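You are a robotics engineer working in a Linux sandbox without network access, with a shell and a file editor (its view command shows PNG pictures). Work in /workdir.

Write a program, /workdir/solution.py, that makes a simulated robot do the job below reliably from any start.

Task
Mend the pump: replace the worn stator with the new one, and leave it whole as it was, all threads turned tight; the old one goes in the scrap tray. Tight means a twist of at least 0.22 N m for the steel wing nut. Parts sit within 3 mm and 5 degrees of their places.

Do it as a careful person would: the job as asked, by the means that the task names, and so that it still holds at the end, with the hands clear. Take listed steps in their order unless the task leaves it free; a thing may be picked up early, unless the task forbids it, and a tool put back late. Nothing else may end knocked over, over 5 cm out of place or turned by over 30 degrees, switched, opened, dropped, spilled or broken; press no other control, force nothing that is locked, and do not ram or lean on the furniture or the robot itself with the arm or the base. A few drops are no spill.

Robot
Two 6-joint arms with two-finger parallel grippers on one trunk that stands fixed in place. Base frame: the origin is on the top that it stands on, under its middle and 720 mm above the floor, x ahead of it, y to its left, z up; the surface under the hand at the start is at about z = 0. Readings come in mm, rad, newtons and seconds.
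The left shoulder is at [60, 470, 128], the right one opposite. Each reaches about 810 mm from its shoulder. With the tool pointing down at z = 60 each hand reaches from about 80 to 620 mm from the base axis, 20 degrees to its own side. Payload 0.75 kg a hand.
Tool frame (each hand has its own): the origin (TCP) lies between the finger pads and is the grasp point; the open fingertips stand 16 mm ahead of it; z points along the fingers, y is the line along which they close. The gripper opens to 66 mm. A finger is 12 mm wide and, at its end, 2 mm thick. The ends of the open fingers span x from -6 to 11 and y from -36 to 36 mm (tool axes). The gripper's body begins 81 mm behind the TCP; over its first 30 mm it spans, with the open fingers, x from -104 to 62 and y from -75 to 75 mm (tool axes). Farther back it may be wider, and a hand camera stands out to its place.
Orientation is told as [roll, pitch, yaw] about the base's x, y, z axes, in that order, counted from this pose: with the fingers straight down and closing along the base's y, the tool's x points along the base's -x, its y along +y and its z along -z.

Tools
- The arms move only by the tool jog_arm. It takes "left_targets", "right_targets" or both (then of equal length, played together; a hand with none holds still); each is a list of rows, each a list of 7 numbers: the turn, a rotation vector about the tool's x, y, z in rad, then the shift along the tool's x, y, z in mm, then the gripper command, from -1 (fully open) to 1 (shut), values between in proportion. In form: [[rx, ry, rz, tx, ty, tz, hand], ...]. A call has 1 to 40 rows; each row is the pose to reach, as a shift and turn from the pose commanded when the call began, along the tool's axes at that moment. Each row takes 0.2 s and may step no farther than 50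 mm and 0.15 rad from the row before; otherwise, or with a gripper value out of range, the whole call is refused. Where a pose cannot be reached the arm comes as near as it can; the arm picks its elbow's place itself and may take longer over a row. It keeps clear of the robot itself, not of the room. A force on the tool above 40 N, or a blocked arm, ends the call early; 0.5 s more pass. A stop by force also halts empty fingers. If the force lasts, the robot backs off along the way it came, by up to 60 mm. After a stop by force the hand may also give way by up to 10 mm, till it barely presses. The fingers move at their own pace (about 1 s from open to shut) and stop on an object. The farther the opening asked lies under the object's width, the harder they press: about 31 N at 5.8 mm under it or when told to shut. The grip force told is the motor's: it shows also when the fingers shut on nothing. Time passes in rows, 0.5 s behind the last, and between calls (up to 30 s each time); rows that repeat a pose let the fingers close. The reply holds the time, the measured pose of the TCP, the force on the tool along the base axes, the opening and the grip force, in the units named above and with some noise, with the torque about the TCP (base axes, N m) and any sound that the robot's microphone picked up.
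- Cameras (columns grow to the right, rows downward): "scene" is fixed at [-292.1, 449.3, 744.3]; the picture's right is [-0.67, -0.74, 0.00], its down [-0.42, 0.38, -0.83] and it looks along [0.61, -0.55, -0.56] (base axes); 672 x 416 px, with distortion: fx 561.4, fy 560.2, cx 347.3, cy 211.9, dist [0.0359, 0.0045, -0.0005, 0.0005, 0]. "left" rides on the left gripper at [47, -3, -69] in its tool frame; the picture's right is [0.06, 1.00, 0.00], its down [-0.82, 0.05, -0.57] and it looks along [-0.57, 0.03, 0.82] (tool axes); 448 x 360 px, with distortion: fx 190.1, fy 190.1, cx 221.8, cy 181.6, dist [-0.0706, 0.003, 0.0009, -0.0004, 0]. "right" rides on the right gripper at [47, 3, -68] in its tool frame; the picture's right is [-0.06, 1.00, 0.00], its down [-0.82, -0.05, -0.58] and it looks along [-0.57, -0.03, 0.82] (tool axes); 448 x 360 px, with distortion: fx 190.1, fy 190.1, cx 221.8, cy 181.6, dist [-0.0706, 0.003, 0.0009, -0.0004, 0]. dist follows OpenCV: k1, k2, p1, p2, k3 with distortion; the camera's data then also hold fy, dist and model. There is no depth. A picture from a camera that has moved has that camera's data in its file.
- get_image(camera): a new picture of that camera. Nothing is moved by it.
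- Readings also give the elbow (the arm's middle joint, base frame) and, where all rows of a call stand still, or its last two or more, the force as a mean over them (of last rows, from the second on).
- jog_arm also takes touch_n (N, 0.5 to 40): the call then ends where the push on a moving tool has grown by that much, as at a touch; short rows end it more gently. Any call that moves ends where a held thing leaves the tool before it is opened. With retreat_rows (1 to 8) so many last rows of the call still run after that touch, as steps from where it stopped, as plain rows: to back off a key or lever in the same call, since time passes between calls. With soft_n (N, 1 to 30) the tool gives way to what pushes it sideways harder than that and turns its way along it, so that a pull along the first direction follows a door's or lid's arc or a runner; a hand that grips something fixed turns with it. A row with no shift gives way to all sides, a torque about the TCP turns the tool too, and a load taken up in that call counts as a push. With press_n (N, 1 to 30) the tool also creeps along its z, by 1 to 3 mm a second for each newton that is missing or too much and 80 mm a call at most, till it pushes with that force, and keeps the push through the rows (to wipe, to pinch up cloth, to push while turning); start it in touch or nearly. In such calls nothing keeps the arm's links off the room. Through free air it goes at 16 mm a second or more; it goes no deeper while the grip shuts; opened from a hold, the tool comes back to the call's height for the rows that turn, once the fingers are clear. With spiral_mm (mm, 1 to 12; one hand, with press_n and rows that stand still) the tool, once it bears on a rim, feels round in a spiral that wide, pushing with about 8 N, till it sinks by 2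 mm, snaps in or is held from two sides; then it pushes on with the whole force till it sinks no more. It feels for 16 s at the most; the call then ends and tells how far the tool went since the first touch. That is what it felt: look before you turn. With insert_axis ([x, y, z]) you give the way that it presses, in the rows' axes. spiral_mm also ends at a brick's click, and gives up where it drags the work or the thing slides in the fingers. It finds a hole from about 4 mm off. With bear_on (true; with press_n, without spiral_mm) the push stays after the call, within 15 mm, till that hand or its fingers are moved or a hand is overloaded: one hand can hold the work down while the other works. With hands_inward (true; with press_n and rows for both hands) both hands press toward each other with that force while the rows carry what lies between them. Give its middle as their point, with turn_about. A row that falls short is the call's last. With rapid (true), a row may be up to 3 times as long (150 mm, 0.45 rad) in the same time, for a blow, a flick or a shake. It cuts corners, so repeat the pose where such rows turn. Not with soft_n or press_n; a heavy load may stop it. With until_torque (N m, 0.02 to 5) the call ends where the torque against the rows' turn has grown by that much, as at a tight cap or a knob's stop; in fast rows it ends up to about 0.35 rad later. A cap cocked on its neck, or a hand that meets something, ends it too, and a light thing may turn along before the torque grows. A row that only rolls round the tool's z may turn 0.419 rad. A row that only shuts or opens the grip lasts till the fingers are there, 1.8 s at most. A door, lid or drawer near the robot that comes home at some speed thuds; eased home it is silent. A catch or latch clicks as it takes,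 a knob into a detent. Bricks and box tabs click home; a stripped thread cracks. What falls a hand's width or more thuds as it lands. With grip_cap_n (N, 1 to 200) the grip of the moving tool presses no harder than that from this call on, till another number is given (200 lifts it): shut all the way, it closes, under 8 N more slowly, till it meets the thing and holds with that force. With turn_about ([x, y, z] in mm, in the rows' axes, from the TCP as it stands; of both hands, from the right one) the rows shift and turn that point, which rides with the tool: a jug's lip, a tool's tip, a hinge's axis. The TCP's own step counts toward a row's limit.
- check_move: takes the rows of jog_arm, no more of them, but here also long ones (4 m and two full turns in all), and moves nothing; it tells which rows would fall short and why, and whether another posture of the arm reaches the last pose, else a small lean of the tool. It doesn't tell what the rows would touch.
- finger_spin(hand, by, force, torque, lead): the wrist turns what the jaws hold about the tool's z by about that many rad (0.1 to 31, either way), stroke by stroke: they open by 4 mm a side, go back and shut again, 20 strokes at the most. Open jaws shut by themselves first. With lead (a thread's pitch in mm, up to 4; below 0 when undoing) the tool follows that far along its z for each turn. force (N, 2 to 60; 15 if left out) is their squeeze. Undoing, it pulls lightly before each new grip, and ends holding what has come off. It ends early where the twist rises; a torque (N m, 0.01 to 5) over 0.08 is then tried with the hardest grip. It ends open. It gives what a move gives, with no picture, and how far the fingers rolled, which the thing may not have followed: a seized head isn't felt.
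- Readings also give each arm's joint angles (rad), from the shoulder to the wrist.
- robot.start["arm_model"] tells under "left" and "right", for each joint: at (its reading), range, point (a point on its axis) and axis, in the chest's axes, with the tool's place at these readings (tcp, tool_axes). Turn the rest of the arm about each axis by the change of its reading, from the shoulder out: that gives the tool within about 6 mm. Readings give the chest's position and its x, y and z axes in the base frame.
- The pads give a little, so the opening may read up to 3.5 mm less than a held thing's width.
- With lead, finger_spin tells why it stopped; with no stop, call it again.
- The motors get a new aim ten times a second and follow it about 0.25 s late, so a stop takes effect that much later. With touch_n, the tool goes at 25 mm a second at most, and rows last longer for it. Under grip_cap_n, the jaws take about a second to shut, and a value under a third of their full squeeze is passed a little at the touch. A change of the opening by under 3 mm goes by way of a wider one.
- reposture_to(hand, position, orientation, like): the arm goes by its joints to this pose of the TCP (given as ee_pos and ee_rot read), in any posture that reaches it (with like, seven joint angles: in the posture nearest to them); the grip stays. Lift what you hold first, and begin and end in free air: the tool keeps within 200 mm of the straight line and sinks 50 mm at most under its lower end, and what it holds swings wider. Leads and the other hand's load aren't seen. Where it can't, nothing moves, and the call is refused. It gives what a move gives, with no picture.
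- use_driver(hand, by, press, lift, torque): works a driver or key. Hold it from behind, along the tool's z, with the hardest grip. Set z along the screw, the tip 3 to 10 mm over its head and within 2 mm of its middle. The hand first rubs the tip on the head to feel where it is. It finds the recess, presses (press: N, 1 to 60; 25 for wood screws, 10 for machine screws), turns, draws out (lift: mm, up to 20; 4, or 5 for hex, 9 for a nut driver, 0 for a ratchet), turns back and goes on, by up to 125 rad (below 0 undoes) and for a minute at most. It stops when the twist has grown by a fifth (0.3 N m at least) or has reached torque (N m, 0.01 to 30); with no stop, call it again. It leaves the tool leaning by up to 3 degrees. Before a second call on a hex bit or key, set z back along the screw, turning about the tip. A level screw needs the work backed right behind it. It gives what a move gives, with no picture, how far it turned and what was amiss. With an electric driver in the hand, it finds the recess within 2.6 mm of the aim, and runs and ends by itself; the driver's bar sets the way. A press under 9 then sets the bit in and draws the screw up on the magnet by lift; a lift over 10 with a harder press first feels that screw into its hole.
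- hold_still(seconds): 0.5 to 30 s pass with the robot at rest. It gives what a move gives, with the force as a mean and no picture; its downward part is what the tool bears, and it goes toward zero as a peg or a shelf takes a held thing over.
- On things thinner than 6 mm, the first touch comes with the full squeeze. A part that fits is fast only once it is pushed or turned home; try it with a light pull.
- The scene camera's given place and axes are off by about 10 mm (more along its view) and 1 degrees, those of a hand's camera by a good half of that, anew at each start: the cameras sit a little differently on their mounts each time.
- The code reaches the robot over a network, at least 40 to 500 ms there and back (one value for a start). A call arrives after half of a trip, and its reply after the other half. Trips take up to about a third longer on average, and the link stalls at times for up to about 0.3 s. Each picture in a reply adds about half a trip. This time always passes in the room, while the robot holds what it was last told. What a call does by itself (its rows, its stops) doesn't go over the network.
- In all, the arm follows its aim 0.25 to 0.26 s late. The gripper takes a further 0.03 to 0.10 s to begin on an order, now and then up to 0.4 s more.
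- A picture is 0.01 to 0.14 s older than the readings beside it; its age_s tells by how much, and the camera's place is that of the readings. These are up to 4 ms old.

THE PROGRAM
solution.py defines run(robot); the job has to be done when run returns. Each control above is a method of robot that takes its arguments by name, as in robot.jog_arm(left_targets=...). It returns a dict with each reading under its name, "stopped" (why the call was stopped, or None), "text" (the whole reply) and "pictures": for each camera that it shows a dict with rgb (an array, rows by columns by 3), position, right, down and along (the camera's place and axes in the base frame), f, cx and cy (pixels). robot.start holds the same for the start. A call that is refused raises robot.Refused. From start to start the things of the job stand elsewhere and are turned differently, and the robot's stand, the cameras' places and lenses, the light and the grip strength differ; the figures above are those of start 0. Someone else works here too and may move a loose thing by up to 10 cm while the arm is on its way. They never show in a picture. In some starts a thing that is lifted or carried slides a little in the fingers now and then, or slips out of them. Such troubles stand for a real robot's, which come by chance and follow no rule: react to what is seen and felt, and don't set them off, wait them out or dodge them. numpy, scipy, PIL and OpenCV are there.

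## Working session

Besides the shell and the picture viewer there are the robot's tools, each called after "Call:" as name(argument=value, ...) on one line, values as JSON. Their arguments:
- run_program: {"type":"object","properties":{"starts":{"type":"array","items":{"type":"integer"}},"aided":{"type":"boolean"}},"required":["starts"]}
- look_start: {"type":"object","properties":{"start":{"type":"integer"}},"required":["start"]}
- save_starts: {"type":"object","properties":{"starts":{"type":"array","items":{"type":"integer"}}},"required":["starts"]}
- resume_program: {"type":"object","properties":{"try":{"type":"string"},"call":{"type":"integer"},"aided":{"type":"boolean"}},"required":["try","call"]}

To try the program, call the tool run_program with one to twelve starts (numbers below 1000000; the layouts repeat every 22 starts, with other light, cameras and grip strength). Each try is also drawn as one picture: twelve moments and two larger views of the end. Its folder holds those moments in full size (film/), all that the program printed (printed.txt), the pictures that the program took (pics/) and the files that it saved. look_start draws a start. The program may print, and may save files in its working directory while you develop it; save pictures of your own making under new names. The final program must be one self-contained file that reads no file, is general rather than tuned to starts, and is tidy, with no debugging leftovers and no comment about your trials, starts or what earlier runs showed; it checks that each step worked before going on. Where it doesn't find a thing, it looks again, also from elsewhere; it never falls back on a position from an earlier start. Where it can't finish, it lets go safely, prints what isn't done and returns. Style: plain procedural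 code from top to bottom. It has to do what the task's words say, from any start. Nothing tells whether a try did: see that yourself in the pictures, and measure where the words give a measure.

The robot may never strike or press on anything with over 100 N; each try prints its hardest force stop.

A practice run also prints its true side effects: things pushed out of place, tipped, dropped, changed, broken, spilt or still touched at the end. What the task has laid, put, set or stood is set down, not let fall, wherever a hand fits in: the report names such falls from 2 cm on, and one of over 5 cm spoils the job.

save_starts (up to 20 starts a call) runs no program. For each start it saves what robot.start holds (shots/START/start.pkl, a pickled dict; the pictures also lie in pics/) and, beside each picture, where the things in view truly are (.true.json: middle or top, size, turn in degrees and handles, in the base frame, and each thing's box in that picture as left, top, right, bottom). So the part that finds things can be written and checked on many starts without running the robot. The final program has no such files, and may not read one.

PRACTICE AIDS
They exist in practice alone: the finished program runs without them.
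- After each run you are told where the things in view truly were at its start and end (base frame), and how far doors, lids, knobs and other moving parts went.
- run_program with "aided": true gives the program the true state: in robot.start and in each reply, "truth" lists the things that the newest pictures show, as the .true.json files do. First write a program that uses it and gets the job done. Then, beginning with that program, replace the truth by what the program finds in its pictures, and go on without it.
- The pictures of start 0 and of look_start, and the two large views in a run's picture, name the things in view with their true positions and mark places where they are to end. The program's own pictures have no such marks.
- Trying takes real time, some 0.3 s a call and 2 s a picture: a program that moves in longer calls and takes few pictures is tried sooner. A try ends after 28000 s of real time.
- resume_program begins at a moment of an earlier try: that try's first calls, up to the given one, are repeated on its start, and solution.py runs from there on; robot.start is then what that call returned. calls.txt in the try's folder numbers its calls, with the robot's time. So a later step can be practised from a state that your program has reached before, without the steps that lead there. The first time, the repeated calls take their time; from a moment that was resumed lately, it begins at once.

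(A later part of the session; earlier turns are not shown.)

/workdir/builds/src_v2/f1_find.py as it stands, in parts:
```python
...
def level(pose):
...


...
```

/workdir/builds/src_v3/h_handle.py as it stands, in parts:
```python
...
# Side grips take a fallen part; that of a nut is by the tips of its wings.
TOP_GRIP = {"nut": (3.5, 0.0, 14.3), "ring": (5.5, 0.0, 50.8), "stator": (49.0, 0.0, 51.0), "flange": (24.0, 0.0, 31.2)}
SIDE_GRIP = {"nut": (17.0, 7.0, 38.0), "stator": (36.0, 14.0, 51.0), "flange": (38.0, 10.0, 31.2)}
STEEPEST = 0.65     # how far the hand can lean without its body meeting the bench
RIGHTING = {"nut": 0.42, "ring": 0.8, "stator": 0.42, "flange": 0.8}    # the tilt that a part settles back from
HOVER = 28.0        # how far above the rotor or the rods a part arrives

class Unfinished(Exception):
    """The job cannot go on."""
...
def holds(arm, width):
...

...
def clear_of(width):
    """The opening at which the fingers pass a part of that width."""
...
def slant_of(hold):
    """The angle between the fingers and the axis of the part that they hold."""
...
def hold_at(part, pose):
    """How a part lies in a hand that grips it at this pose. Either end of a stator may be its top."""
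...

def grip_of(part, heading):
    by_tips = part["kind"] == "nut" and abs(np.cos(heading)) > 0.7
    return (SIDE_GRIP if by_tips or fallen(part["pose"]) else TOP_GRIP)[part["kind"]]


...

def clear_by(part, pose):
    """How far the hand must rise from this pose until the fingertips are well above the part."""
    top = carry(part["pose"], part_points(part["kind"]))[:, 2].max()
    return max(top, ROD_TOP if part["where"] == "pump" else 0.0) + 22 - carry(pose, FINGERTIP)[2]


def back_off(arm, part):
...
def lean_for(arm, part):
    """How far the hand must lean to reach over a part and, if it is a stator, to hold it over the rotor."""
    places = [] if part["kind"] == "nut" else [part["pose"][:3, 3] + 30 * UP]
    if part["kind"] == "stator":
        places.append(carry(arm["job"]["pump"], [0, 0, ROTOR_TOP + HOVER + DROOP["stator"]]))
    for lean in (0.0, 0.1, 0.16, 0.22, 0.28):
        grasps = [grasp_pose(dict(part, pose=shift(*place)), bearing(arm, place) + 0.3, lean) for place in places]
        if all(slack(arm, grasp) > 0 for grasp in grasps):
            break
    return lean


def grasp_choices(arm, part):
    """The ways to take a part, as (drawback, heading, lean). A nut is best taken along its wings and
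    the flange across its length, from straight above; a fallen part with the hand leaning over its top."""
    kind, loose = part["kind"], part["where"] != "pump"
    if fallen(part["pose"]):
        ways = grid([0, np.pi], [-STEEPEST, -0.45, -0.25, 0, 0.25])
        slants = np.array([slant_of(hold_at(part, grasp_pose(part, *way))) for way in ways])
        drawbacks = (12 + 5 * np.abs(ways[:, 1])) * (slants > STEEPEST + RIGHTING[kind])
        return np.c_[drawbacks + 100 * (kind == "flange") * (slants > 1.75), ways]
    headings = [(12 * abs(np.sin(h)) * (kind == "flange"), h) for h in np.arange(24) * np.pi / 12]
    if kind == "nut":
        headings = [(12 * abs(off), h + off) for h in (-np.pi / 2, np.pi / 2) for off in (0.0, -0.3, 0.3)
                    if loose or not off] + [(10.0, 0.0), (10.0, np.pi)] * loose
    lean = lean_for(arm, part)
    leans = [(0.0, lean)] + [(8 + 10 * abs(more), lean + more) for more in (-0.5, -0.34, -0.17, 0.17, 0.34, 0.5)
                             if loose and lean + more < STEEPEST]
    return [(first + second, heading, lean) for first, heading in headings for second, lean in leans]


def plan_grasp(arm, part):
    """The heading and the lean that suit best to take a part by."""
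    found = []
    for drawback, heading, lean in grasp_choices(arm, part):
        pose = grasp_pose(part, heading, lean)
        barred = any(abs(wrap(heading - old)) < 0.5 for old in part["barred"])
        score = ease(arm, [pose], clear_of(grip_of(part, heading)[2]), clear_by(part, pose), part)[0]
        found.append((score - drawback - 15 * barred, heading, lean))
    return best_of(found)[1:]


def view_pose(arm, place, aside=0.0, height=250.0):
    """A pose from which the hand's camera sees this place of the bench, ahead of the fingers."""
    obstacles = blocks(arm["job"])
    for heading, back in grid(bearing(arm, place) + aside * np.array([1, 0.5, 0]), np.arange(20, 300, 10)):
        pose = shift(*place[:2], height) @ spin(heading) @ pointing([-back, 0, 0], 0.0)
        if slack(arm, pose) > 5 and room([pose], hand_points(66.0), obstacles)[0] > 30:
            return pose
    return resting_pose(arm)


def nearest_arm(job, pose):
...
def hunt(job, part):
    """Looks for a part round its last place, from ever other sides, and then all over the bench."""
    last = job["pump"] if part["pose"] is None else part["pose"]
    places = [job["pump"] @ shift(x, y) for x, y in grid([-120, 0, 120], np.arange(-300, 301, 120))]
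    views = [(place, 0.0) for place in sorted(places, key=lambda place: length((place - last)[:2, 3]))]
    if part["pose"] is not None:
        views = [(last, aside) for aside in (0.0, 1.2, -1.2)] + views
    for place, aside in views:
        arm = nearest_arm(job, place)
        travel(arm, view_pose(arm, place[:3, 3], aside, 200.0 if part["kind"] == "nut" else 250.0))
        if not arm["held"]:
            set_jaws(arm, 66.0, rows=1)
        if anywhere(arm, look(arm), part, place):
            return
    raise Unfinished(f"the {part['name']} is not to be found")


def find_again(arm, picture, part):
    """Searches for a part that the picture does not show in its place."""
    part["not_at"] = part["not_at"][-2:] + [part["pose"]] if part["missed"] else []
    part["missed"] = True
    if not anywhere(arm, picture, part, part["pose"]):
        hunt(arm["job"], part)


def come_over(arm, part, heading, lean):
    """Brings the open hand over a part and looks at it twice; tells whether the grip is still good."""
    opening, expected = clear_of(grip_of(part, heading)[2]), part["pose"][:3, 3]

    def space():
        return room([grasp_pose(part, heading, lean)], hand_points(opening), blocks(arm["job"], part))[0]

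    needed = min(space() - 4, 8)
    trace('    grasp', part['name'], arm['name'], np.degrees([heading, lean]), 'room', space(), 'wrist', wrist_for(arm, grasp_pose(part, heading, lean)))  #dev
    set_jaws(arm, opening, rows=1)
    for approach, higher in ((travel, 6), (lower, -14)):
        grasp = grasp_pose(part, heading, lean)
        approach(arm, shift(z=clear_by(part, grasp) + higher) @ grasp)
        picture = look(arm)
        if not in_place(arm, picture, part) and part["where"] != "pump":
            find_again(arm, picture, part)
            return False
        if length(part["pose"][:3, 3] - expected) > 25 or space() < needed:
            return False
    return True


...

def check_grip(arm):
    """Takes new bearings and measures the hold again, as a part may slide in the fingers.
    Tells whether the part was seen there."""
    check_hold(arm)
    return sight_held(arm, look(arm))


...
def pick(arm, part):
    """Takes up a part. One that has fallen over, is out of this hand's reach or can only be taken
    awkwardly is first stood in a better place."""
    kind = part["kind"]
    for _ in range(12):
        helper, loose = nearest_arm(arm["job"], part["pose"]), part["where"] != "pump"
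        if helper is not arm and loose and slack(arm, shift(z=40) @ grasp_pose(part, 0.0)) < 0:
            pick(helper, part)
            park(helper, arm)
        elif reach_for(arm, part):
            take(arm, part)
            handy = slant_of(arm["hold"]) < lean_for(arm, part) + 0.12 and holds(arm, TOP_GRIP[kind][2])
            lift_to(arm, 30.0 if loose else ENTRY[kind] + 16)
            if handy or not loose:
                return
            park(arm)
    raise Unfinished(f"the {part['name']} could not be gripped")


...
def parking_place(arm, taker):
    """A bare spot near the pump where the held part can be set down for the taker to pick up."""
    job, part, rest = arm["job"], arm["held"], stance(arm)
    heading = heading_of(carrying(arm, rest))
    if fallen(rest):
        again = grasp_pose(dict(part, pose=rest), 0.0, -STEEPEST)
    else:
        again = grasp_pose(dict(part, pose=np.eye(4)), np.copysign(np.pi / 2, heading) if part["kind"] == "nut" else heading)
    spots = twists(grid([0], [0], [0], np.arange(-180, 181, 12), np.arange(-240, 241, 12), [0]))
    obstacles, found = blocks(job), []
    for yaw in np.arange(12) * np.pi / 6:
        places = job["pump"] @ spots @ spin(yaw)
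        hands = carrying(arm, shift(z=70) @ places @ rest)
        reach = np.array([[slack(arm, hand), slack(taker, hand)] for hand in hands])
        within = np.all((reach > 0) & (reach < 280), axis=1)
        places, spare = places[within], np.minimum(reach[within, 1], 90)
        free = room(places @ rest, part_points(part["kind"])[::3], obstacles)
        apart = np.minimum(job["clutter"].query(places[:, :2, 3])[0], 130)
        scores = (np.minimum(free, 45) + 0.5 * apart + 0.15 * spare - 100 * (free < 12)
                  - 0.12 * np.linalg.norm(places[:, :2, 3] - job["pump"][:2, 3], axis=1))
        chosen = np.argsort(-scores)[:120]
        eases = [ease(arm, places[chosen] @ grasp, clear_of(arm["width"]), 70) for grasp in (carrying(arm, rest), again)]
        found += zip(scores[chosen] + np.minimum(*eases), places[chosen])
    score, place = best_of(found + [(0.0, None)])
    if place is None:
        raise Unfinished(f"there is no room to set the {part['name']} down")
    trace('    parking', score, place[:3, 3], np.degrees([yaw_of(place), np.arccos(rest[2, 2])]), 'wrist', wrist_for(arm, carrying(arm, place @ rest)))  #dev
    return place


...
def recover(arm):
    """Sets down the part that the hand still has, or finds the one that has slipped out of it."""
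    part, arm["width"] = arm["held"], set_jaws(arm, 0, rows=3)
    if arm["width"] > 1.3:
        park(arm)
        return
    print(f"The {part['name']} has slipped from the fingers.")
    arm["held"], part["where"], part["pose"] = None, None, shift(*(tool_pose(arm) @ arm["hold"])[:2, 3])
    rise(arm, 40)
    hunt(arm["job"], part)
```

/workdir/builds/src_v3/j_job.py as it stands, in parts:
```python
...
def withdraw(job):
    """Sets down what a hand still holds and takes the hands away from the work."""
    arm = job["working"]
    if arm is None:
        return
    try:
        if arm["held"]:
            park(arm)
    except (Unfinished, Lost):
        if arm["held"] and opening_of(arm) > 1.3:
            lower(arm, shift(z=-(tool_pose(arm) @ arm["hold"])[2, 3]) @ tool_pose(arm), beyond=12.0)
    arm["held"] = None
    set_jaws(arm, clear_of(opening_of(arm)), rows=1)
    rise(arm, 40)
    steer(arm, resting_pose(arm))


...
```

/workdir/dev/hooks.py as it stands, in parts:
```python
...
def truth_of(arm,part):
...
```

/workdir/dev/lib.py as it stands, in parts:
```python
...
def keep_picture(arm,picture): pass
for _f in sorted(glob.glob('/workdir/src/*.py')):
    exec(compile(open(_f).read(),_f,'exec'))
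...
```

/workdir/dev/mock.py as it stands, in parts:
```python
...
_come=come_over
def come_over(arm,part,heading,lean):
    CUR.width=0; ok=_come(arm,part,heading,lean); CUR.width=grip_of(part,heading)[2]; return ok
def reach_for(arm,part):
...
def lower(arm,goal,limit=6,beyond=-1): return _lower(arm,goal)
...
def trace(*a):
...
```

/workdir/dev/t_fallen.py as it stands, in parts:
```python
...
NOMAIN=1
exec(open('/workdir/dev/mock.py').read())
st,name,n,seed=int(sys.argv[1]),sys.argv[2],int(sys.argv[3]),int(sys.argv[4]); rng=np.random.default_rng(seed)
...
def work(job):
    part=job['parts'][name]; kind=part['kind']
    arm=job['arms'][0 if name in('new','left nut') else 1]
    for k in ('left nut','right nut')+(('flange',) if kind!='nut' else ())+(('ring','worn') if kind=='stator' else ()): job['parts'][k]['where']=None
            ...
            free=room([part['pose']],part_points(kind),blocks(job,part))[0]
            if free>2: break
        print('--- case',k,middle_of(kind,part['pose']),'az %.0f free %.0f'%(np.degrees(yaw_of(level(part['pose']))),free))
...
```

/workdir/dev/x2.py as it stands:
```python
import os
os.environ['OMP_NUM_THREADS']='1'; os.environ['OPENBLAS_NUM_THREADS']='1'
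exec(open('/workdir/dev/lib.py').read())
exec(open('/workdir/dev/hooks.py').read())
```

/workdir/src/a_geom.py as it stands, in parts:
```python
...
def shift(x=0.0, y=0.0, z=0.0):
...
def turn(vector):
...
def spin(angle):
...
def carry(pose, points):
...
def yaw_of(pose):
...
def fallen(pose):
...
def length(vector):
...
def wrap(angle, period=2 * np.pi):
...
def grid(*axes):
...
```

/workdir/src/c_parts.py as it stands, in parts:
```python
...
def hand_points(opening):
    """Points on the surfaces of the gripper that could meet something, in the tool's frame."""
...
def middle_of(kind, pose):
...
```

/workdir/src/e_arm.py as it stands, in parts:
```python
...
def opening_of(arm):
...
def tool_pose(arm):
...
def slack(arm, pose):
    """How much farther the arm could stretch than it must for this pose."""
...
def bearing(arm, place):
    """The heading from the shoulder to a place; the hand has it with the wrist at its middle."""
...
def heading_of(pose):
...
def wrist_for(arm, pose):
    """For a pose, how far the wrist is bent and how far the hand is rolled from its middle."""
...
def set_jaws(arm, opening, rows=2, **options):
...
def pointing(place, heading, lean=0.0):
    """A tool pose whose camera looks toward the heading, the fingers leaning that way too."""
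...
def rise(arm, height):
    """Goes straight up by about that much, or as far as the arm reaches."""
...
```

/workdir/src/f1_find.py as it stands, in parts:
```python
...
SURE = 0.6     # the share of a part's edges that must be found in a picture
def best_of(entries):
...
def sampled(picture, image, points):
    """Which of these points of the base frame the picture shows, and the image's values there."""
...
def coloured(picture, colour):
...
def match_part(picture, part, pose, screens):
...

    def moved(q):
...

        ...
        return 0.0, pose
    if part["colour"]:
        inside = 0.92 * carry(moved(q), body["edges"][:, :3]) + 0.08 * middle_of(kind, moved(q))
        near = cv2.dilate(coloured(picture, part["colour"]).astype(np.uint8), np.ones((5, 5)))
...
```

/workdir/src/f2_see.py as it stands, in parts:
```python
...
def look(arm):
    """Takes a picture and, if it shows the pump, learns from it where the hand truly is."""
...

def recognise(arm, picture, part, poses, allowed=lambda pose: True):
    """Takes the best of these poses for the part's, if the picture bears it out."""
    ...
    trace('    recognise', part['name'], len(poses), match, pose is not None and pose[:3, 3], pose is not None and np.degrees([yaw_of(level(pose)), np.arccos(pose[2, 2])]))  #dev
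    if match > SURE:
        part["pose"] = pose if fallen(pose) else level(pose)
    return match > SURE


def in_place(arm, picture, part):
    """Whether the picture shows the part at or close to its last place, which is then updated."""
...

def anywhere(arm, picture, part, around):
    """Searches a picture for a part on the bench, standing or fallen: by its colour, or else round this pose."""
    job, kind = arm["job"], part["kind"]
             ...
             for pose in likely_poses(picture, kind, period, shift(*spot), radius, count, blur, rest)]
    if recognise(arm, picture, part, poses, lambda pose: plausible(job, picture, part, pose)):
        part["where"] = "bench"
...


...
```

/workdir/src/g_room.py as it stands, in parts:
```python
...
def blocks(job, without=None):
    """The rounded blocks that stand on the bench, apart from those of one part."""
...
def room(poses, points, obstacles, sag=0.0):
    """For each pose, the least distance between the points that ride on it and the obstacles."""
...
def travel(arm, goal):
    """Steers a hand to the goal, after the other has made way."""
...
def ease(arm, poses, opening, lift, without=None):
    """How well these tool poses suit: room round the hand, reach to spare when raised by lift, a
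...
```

```bash
cd /workdir; python3 - <<'E'
def sub(f,old,new,n=1):
    s=open('/workdir/src/'+f).read(); assert s.count(old)>=1,(f,old); open('/workdir/src/'+f,'w').write(s.replace(old,new))
s=open('/workdir/src/f1_find.py').read()
i=s.index('    if part["colour"]:\n        inside')
s=s[:i]+'''    colour = "yellow" if kind == "stator" else part["colour"]
    if colour:
        inside = 0.92 * carry(moved(q), body["edges"][:, :3]) + 0.08 * middle_of(kind, moved(q))
        near = cv2.dilate(coloured(picture, colour).astype(np.uint8), np.ones((5, 5)))
        if (sampled(picture, near, inside)[1].sum() > 0.12 * count) != (colour == part["colour"]):
            return 0.0, pose
    return match, moved(q)
'''
open('/workdir/src/f1_find.py','w').write(s)
sub('f2_see.py','poses, allowed=lambda pose: True):','poses, least=SURE, allowed=lambda pose: True):')
sub('f2_see.py','''    if match > SURE:
        part["pose"] = pose if fallen(pose) else level(pose)
    return match > SURE''','''    if match > least:
        part["pose"] = pose if fallen(pose) else level(pose)
    return match > least''')
sub('f2_see.py','''def anywhere(arm, picture, part, around):
    """Searches a picture for a part on the bench, standing or fallen: by its colour, or else round this pose."""''','''def anywhere(arm, picture, part, around, wary=True):
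    """Searches a picture for a part on the bench, standing or fallen: by its colour, or else round
    this pose. If wary, a part without a colour has to match better than usual."""''')
sub('f2_see.py','''    if recognise(arm, picture, part, poses, lambda pose''','''    least = SURE + 0.1 * (wary and not part["colour"])
    if recognise(arm, picture, part, poses, least, lambda pose''')
f='h_handle.py'
sub(f,'''RIGHTING = {"nut": 0.42, "ring": 0.8, "stator": 0.42, "flange": 0.8}    # the tilt that a part settles back from''','''RIGHTING = {"nut": 0.42, "ring": 0.62, "stator": 0.42, "flange": 0.62}  # tilts that parts settle from''')
sub(f,'''TOP_GRIP = {"nut": (3.5, 0.0, 14.3), "ring": (5.5, 0.0, 50.8), "stator": (49.0, 0.0, 51.0), "flange": (24.0, 0.0, 31.2)}''','''TOP_GRIP = {"nut": (3.5, 0.0, 14.3), "ring": (5.5, 0.0, 50.8), "stator": (49.0, 0.0, 51.0),
            "flange": (24.0, 0.0, 31.2)}''')
s=open('/workdir/src/'+f).read()
i=s.index("def grip_of"); j=s.index("def clear_by")
s=s[:i]+'''def grip_of(part, way):
    """The grip for a way of taking a part: a heading, counted from the part's own, a lean and a tilt."""
    closing = spin(yaw_of(level(part["pose"])) + way[0])[:3, 1]
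    sideways = abs(closing @ part["pose"][:3, 1]) > 0.7 if part["kind"] == "nut" else fallen(part["pose"])
    return (SIDE_GRIP if sideways else TOP_GRIP)[part["kind"]]


def grasp_pose(part, way=(0.0, 0.0, 0.0)):
    """The tool's pose for taking a part that way, with the fingertips clear of the bench."""
    (heading, lean, tilt), (height, depth, width) = way, grip_of(part, way)
    ahead = 0.6 if width == TOP_GRIP["nut"][2] else FINGERTIP[0]
    middle = shift(*carry(part["pose"], [0, 0, height])) @ spin(yaw_of(level(part["pose"])) + heading)
    hand = middle @ turn([tilt, 0, 0]) @ pointing([0, 0, 0], 0.0, lean) @ shift(-ahead, 0, depth - FINGERTIP[2])
    tips = carry(hand, FINGERTIP + grid([-5, 5], np.array([-0.5, 0.5]) * clear_of(width), [0]))
    return shift(z=max(0.8 - tips[:, 2].min(), 0)) @ hand


'''+s[j:]
s=s.replace('''grasp_pose(dict(part, pose=shift(*place)), bearing(arm, place) + 0.3, lean) for place in places]''','''grasp_pose(dict(part, pose=shift(*place)), (bearing(arm, place) + 0.3, lean, 0.0))
                  for place in places]''')
i=s.index("def grasp_choices"); j=s.index("def view_pose")
s=s[:i]+'''def grasp_choices(arm, part):
    """The ways to take a part, each with its drawback. A nut is best taken along its wings and the
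    flange across its length, from straight above; a fallen part with the hand leaning over its top."""
    kind, loose = part["kind"], part["where"] != "pump"
    if fallen(part["pose"]):
        tilts = [0, -0.33, 0.33] if kind == "stator" else [0]
        ways = grid([0, np.pi], [-STEEPEST, -0.45, -0.25, 0, 0.25], tilts)
        slants = np.array([slant_of(hold_at(part, grasp_pose(part, way))) for way in ways])
        twice = (12 + 5 * np.abs(ways[:, 1])) * (slants > STEEPEST + RIGHTING[kind])
        return list(zip(twice + 20 * np.abs(ways[:, 2]) + 100 * (kind == "flange") * (slants > 1.75), ways))
    headings = [(12 * abs(np.sin(h)) * (kind == "flange"), h) for h in np.arange(24) * np.pi / 12]
    if kind == "nut":
        headings = [(12 * abs(off), h + off) for h in (-np.pi / 2, np.pi / 2) for off in (0.0, -0.3, 0.3)
                    if loose or not off] + [(10.0, 0.0), (10.0, np.pi)] * loose
    lean = lean_for(arm, part)
    leans = [(0.0, lean)] + [(8 + 10 * abs(more), lean + more) for more in (-0.5, -0.34, -0.17, 0.17, 0.34, 0.5)
                             if loose and lean + more < STEEPEST]
    return [(first + second, (heading, lean, 0.0)) for first, heading in headings for second, lean in leans]


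def grasp_room(job, part, way):
    opening = clear_of(grip_of(part, way)[2])
    return room([grasp_pose(part, way)], hand_points(opening), blocks(job, part))[0]


def plan_grasp(arm, part):
    """The way that suits best to take a part by."""
    found = []
    for drawback, way in grasp_choices(arm, part):
        pose = grasp_pose(part, way)
        barred = any(abs(wrap(way[0] - old[0])) + 2 * abs(way[2] - old[2]) < 0.5 for old in part["barred"])
        score = ease(arm, [pose], clear_of(grip_of(part, way)[2]), clear_by(part, pose), part)[0]
        found.append((score - drawback - 15 * barred, way))
    return best_of(found)[1]


'''+s[j:]
i=s.index("    for place, aside in views:"); j=s.index("def find_again")
s=s[:i]+'''    for wary in (True, False):
        for place, aside in views:
            arm = nearest_arm(job, place)
            travel(arm, view_pose(arm, place[:3, 3], aside, 200.0 if part["kind"] == "nut" else 250.0))
            if not arm["held"]:
                set_jaws(arm, 66.0, rows=1)
            if anywhere(arm, look(arm), part, place, wary):
                return
        part["not_at"] = []
    raise Unfinished(f"the {part['name']} is not to be found")


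'''+s[j:]
i=s.index("def come_over"); j=s.index("def check_grip")
s=s[:i]+'''def come_over(arm, part, way):
    """Brings the open hand over a part and looks at it twice; tells whether the way is still good."""
    space, expected = grasp_room(arm["job"], part, way), part["pose"][:3, 3]
    trace('    grasp', part['name'], arm['name'], np.degrees(way), 'room', space, 'wrist', wrist_for(arm, grasp_pose(part, way)))  #dev
    if space < -7 or slack(arm, grasp_pose(part, way)) < -15:
        raise Unfinished(f"the {part['name']} lies where the hand cannot get at it")
    set_jaws(arm, clear_of(grip_of(part, way)[2]), rows=1)
    for approach, higher in ((travel, 6), (lower, -14)):
        grasp = grasp_pose(part, way)
        approach(arm, shift(z=clear_by(part, grasp) + higher) @ grasp)
        picture = look(arm)
        if not in_place(arm, picture, part) and part["where"] != "pump":
            find_again(arm, picture, part)
            return False
        if length(part["pose"][:3, 3] - expected) > 25 or grasp_room(arm["job"], part, way) < min(space - 4, 8):
            return False
    return True


def reach_for(arm, part):
    """Brings the open fingers round a part and shuts them; tells whether they hold it."""
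    way, empty = plan_grasp(arm, part), False
    if not come_over(arm, part, way):
        return False
    goal, (_, depth, width) = grasp_pose(part, way), grip_of(part, way)
    for allowance in np.array([1.0, 1.0, 1.3, 1.6]) * (1.5 if part["kind"] == "nut" else 2.5):
        lower(arm, goal)
        ahead, aside, above = gap(goal, tool_pose(arm))[3:] @ spin(heading_of(goal))[:3, :3]
        trace('    at grip', ahead, aside, above, truth_of(arm, part))  #dev
        if above > 10:
            part["barred"].append(way)
            break
        if abs(ahead) < allowance and abs(aside) < 3.0 and abs(above) < max(2.8, 0.6 * depth):
            empty = set_jaws(arm, 0, rows=1) < EMPTY
            trace('    shut', opening_of(arm), width, truth_of(arm, part))  #dev
            if holds(arm, width):
                return True
            set_jaws(arm, clear_of(width), rows=1)
            break
        rise(arm, 14)
    back_off(arm, part)
    if part["where"] != "pump":
        picture = look(arm)
        if empty or not in_place(arm, picture, part):
            find_again(arm, picture, part)
    return False


'''+s[j:]
s=s.replace('grasp_pose(part, 0.0)) < 0','grasp_pose(part)) < 0')
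s=s.replace('''        again = grasp_pose(dict(part, pose=rest), 0.0, -STEEPEST)
    else:
        again = grasp_pose(dict(part, pose=np.eye(4)), np.copysign(np.pi / 2, heading) if part["kind"] == "nut" else heading)
''','''        again = grasp_pose(dict(part, pose=rest), (0.0, -STEEPEST, 0.0))
    else:
        heading = np.copysign(np.pi / 2, heading) if part["kind"] == "nut" else heading
        again = grasp_pose(dict(part, pose=np.eye(4)), (heading, 0.0, 0.0))
''')
s=s.replace('''HOVER = 28.0 ''','''EMPTY = 1.3         # the opening under which shut fingers hold nothing
HOVER = 28.0 ''').replace('arm["width"] > 1.3','arm["width"] > EMPTY')
open('/workdir/src/'+f,'w').write(s)
sub('j_job.py','opening_of(arm) > 1.3','opening_of(arm) > EMPTY')
s=open('/workdir/dev/mock.py').read()
s=s.replace("def come_over(arm,part,heading,lean):\n    CUR.width=0; ok=_come(arm,part,heading,lean); CUR.width=grip_of(part,heading)[2]","def come_over(arm,part,way):\n    CUR.width=0; ok=_come(arm,part,way); CUR.width=grip_of(part,way)[2]")
open('/workdir/dev/mock.py','w').write(s)
s=open('/workdir/dev/t_fallen.py').read()
s=s.replace("if free>2: break","if 0<free<float(sys.argv[5]): break")
open('/workdir/dev/t_fallen.py','w').write(s)
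E
cd /tmp/mk; (python3 /workdir/dev/t_fallen.py 0 new 14 2 8 2>&1 | grep  "case\|grasp\|DONE\|FAIL\|reach\|Error\|line" | awk '/case/{printf "\n%s", $0; n=0; next} /grasp/{if(n++==0) printf " | %s", $0; else printf " +"; next} {printf " %s", $0}' | tr -s ' ' | cut -c1-200 > /tmp/o1.txt &  python3 /workdir/dev/t_fallen.py 0 "right nut" 10 3 100 2>&1 | grep  "case\|grasp\|DONE\|FAIL\|reach\|Error\|line" | awk '/case/{printf "\n%s", $0; n=0; next} /grasp/{if(n++==0) printf " | %s", $0; else printf " +"; next} {printf " %s", $0}' | tr -s ' '| cut -c1-200 > /tmp/o2.txt; wait); cat /tmp/o1.txt /tmp/o2.txt
```

```text
--- case 0 [256.79 127.4 25.86] az -28 free 2 | grasp new stator left [180.0 -37.2 0.0] room 2.69 wrist [0.5 1.4] + DONE slant 6 cpu 7
--- case 1 [375.81 79.46 25.86] az 69 free 7 | grasp new stator left [0.0 -37.2 18.9] room 14.63 wrist [1.3 -1.7] + DONE slant 6 cpu 6
--- case 2 [189.97 63.34 25.86] az -71 free 1 | grasp new stator left [0.0 14.3 18.9] room 13.55 wrist [0.8 -0.5] + + DONE slant 6 cpu 12
--- case 3 [182.44 67.88 25.86] az 61 free 3 | grasp new stator left [0.0 -37.2 0.0] room 6.79 wrist [0.7 -1.3] + DONE slant 6 cpu 9
--- case 4 [152.83 11.38 25.86] az 43 free 5 | grasp new stator left [180.0 14.3 0.0] room 5.03 wrist [1.0 1.2] + + DONE slant 6 cpu 14
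--- case 5 [294.81 139.82 25.86] az -111 free 4 | grasp new stator left [180.0 -37.2 0.0] room 22.60 wrist [0.8 -1.2] + DONE slant 6 cpu 6
--- case 6 [410.17 8.5 25.86] az 51 free 5 | grasp new stator left [0.0 -37.2 0.0] room 19.63 wrist [1.4 -1.4] + DONE slant 6 cpu 7
--- case 7 [235.03 135.25 25.86] az -149 free 4 | grasp new stator left [0.0 -37.2 18.9] room 18.08 wrist [1.0 0.5] + DONE slant 6 cpu 5
--- case 8 [172.96 49.37 25.86] az 25 free 5 | grasp new stator left [180.0 0.0 18.9] room 6.47 wrist [0.6 1.3] + + DONE slant 6 cpu 13
--- case 9 [184.11 72.62 25.86] az -115 free 2 | grasp new stator left [180.0 -37.2 0.0] room 3.97 wrist [0.6 -1.3] + DONE slant 6 cpu 5
--- case 10 [173.08 61.15 25.86] az 35 free 5 | grasp new stator left [180.0 0.0 0.0] room 10.98 wrist [1.0 1.2] + + DONE slant 6 cpu 8
--- case 11 [144.63 20.98 25.86] az -64 free 8 | grasp new stator left [0.0 14.3 0.0] room 19.03 wrist [0.8 -0.4] + + DONE slant 6 cpu 10
--- case 12 [378.23 37.68 25.86] az 125 free 4 | grasp new stator left [180.0 0.0 -18.9] room -1.88 wrist [1.4 0.2] + + DONE slant 6 cpu 10
--- case 13 [271.65 124.56 25.86] az 16 free 4 | grasp new stator left [0.0 -37.2 -18.9] room 9.10 wrist [1.2 -0.4] + DONE slant 6 cpu 5

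--- case 0 [155.24 -61.28 7.94] az -8 free 44 | grasp right wing nut right [180.0 0.0 0.0] room 14.05 wrist [1.0 -1.7] + + DONE slant 0 cpu 16
--- case 1 [413.88 -19.58 7.94] az 53 free 37 | grasp right wing nut right [0.0 0.0 0.0] room 8.12 wrist [1.5 -0.0] + + DONE slant 0 cpu 17
--- case 2 [ 325.15 -200.81 7.94] az -105 free 1 | grasp right wing nut right [0.0 -37.2 0.0] room -1.91 wrist [0.5 1.2] + DONE slant 0 cpu 11
--- case 3 [373.02 -60. 7.94] az 93 free 16 | grasp right wing nut right [180.0 -25.8 0.0] room 5.36 wrist [0.8 2.0] + + DONE slant 0 cpu 17
--- case 4 [390.54 31.35 6.94] az 126 free 18 | grasp right wing nut left [180.0 0.0 0.0] room -3.33 wrist [1.3 0.0] + + + DONE slant 0 cpu 18
--- case 5 [ 246.9 -111.61 6.94] az -109 free 3 | grasp right wing nut right [180.0 14.3 0.0] room -11.33 wrist [0.6 -0.2] FAIL the right wing nut lies where the hand cannot get at it
--- case 6 [ 181.09 -149.12 6.94] az 91 free 3 | grasp right wing nut right [0.0 0.0 0.0] room -0.70 wrist [0.9 -0.4] + + DONE slant 0 cpu 11
--- case 7 [403.32 2.38 7.94] az 126 free 19 | grasp right wing nut right [180.0 -25.8 0.0] room 8.78 wrist [1.3 1.6] + + DONE slant 0 cpu 15
--- case 8 [ 418.17 -160.37 13.63] az 104 free 88 | grasp right wing nut right [0.0 0.0 0.0] room 35.03 wrist [1.1 -1.1] + DONE slant 0 cpu 6
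--- case 9 [143.23 -43.4 6.94] az -149 free 48 | grasp right wing nut right [0.0 14.3 0.0] room 3.80 wrist [1.3 -2.4] + + + DONE slant 0 cpu 21
```

```bash
cd /workdir; ls; ls src dev builds; wc -l src/*.py; cat solution.py
```

```text
builds
dev
pics
runs
shots
solution.py
src
start0
builds:
src_v1
src_v2
src_v3
v1.py

dev:
F.pkl
G.pkl
MO.pkl
__pycache__
arm.py
build.py
fing2.py
geo.py
holds.py
hooks.py
lib.py
mock.py
mont.py
nutfit.py
old_g_work.py
partfit.py
partfit2.py
poses005.pkl
poslog.py
pv.py
rep.py
t_any.py
t_any2.py
t_any3.py
t_fallen.py
t_grasp.py
t_match.py
x.py
x2.py

src:
a_geom.py
b_shapes.py
c_parts.py
d_fit.py
e_arm.py
f1_find.py
f2_see.py
g_room.py
h_handle.py
i_nuts.py
j_job.py
  111 src/a_geom.py
   57 src/b_shapes.py
  140 src/c_parts.py
  185 src/d_fit.py
  302 src/e_arm.py
  129 src/f1_find.py
  199 src/f2_see.py
  126 src/g_room.py
  435 src/h_handle.py
  145 src/i_nuts.py
  173 src/j_job.py
 2002 total
exec(open('/workdir/dev/x2.py').read())
PLAN={125:{6:('lean',50,.6),1:('lean',80,.5)},126:{5:('lean',50,.6),9:('lean',80,.5)},127:{3:('lean',100,.7),6:('route',.4)},
128:{4:('lean',100,.5),8:('lean',150,0)},129:{2:('lean',200,0),6:('lean',150,.1)},130:{10:('lean',200,0),5:('lean',150,.1)},
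131:{7:('lean',200,.1),3:('lean',180,.1)},132:{6:('route',.7)},133:{9:('route',.5),1:('route',.5)},134:{5:('route',.5),7:('route',.5)}}
def run(robot):
    import re
    m=re.search(r'start(\d+)',os.getcwd())
    CHAOS.update(PLAN.get(int(m[1]),{}))
    drive(robot)
```

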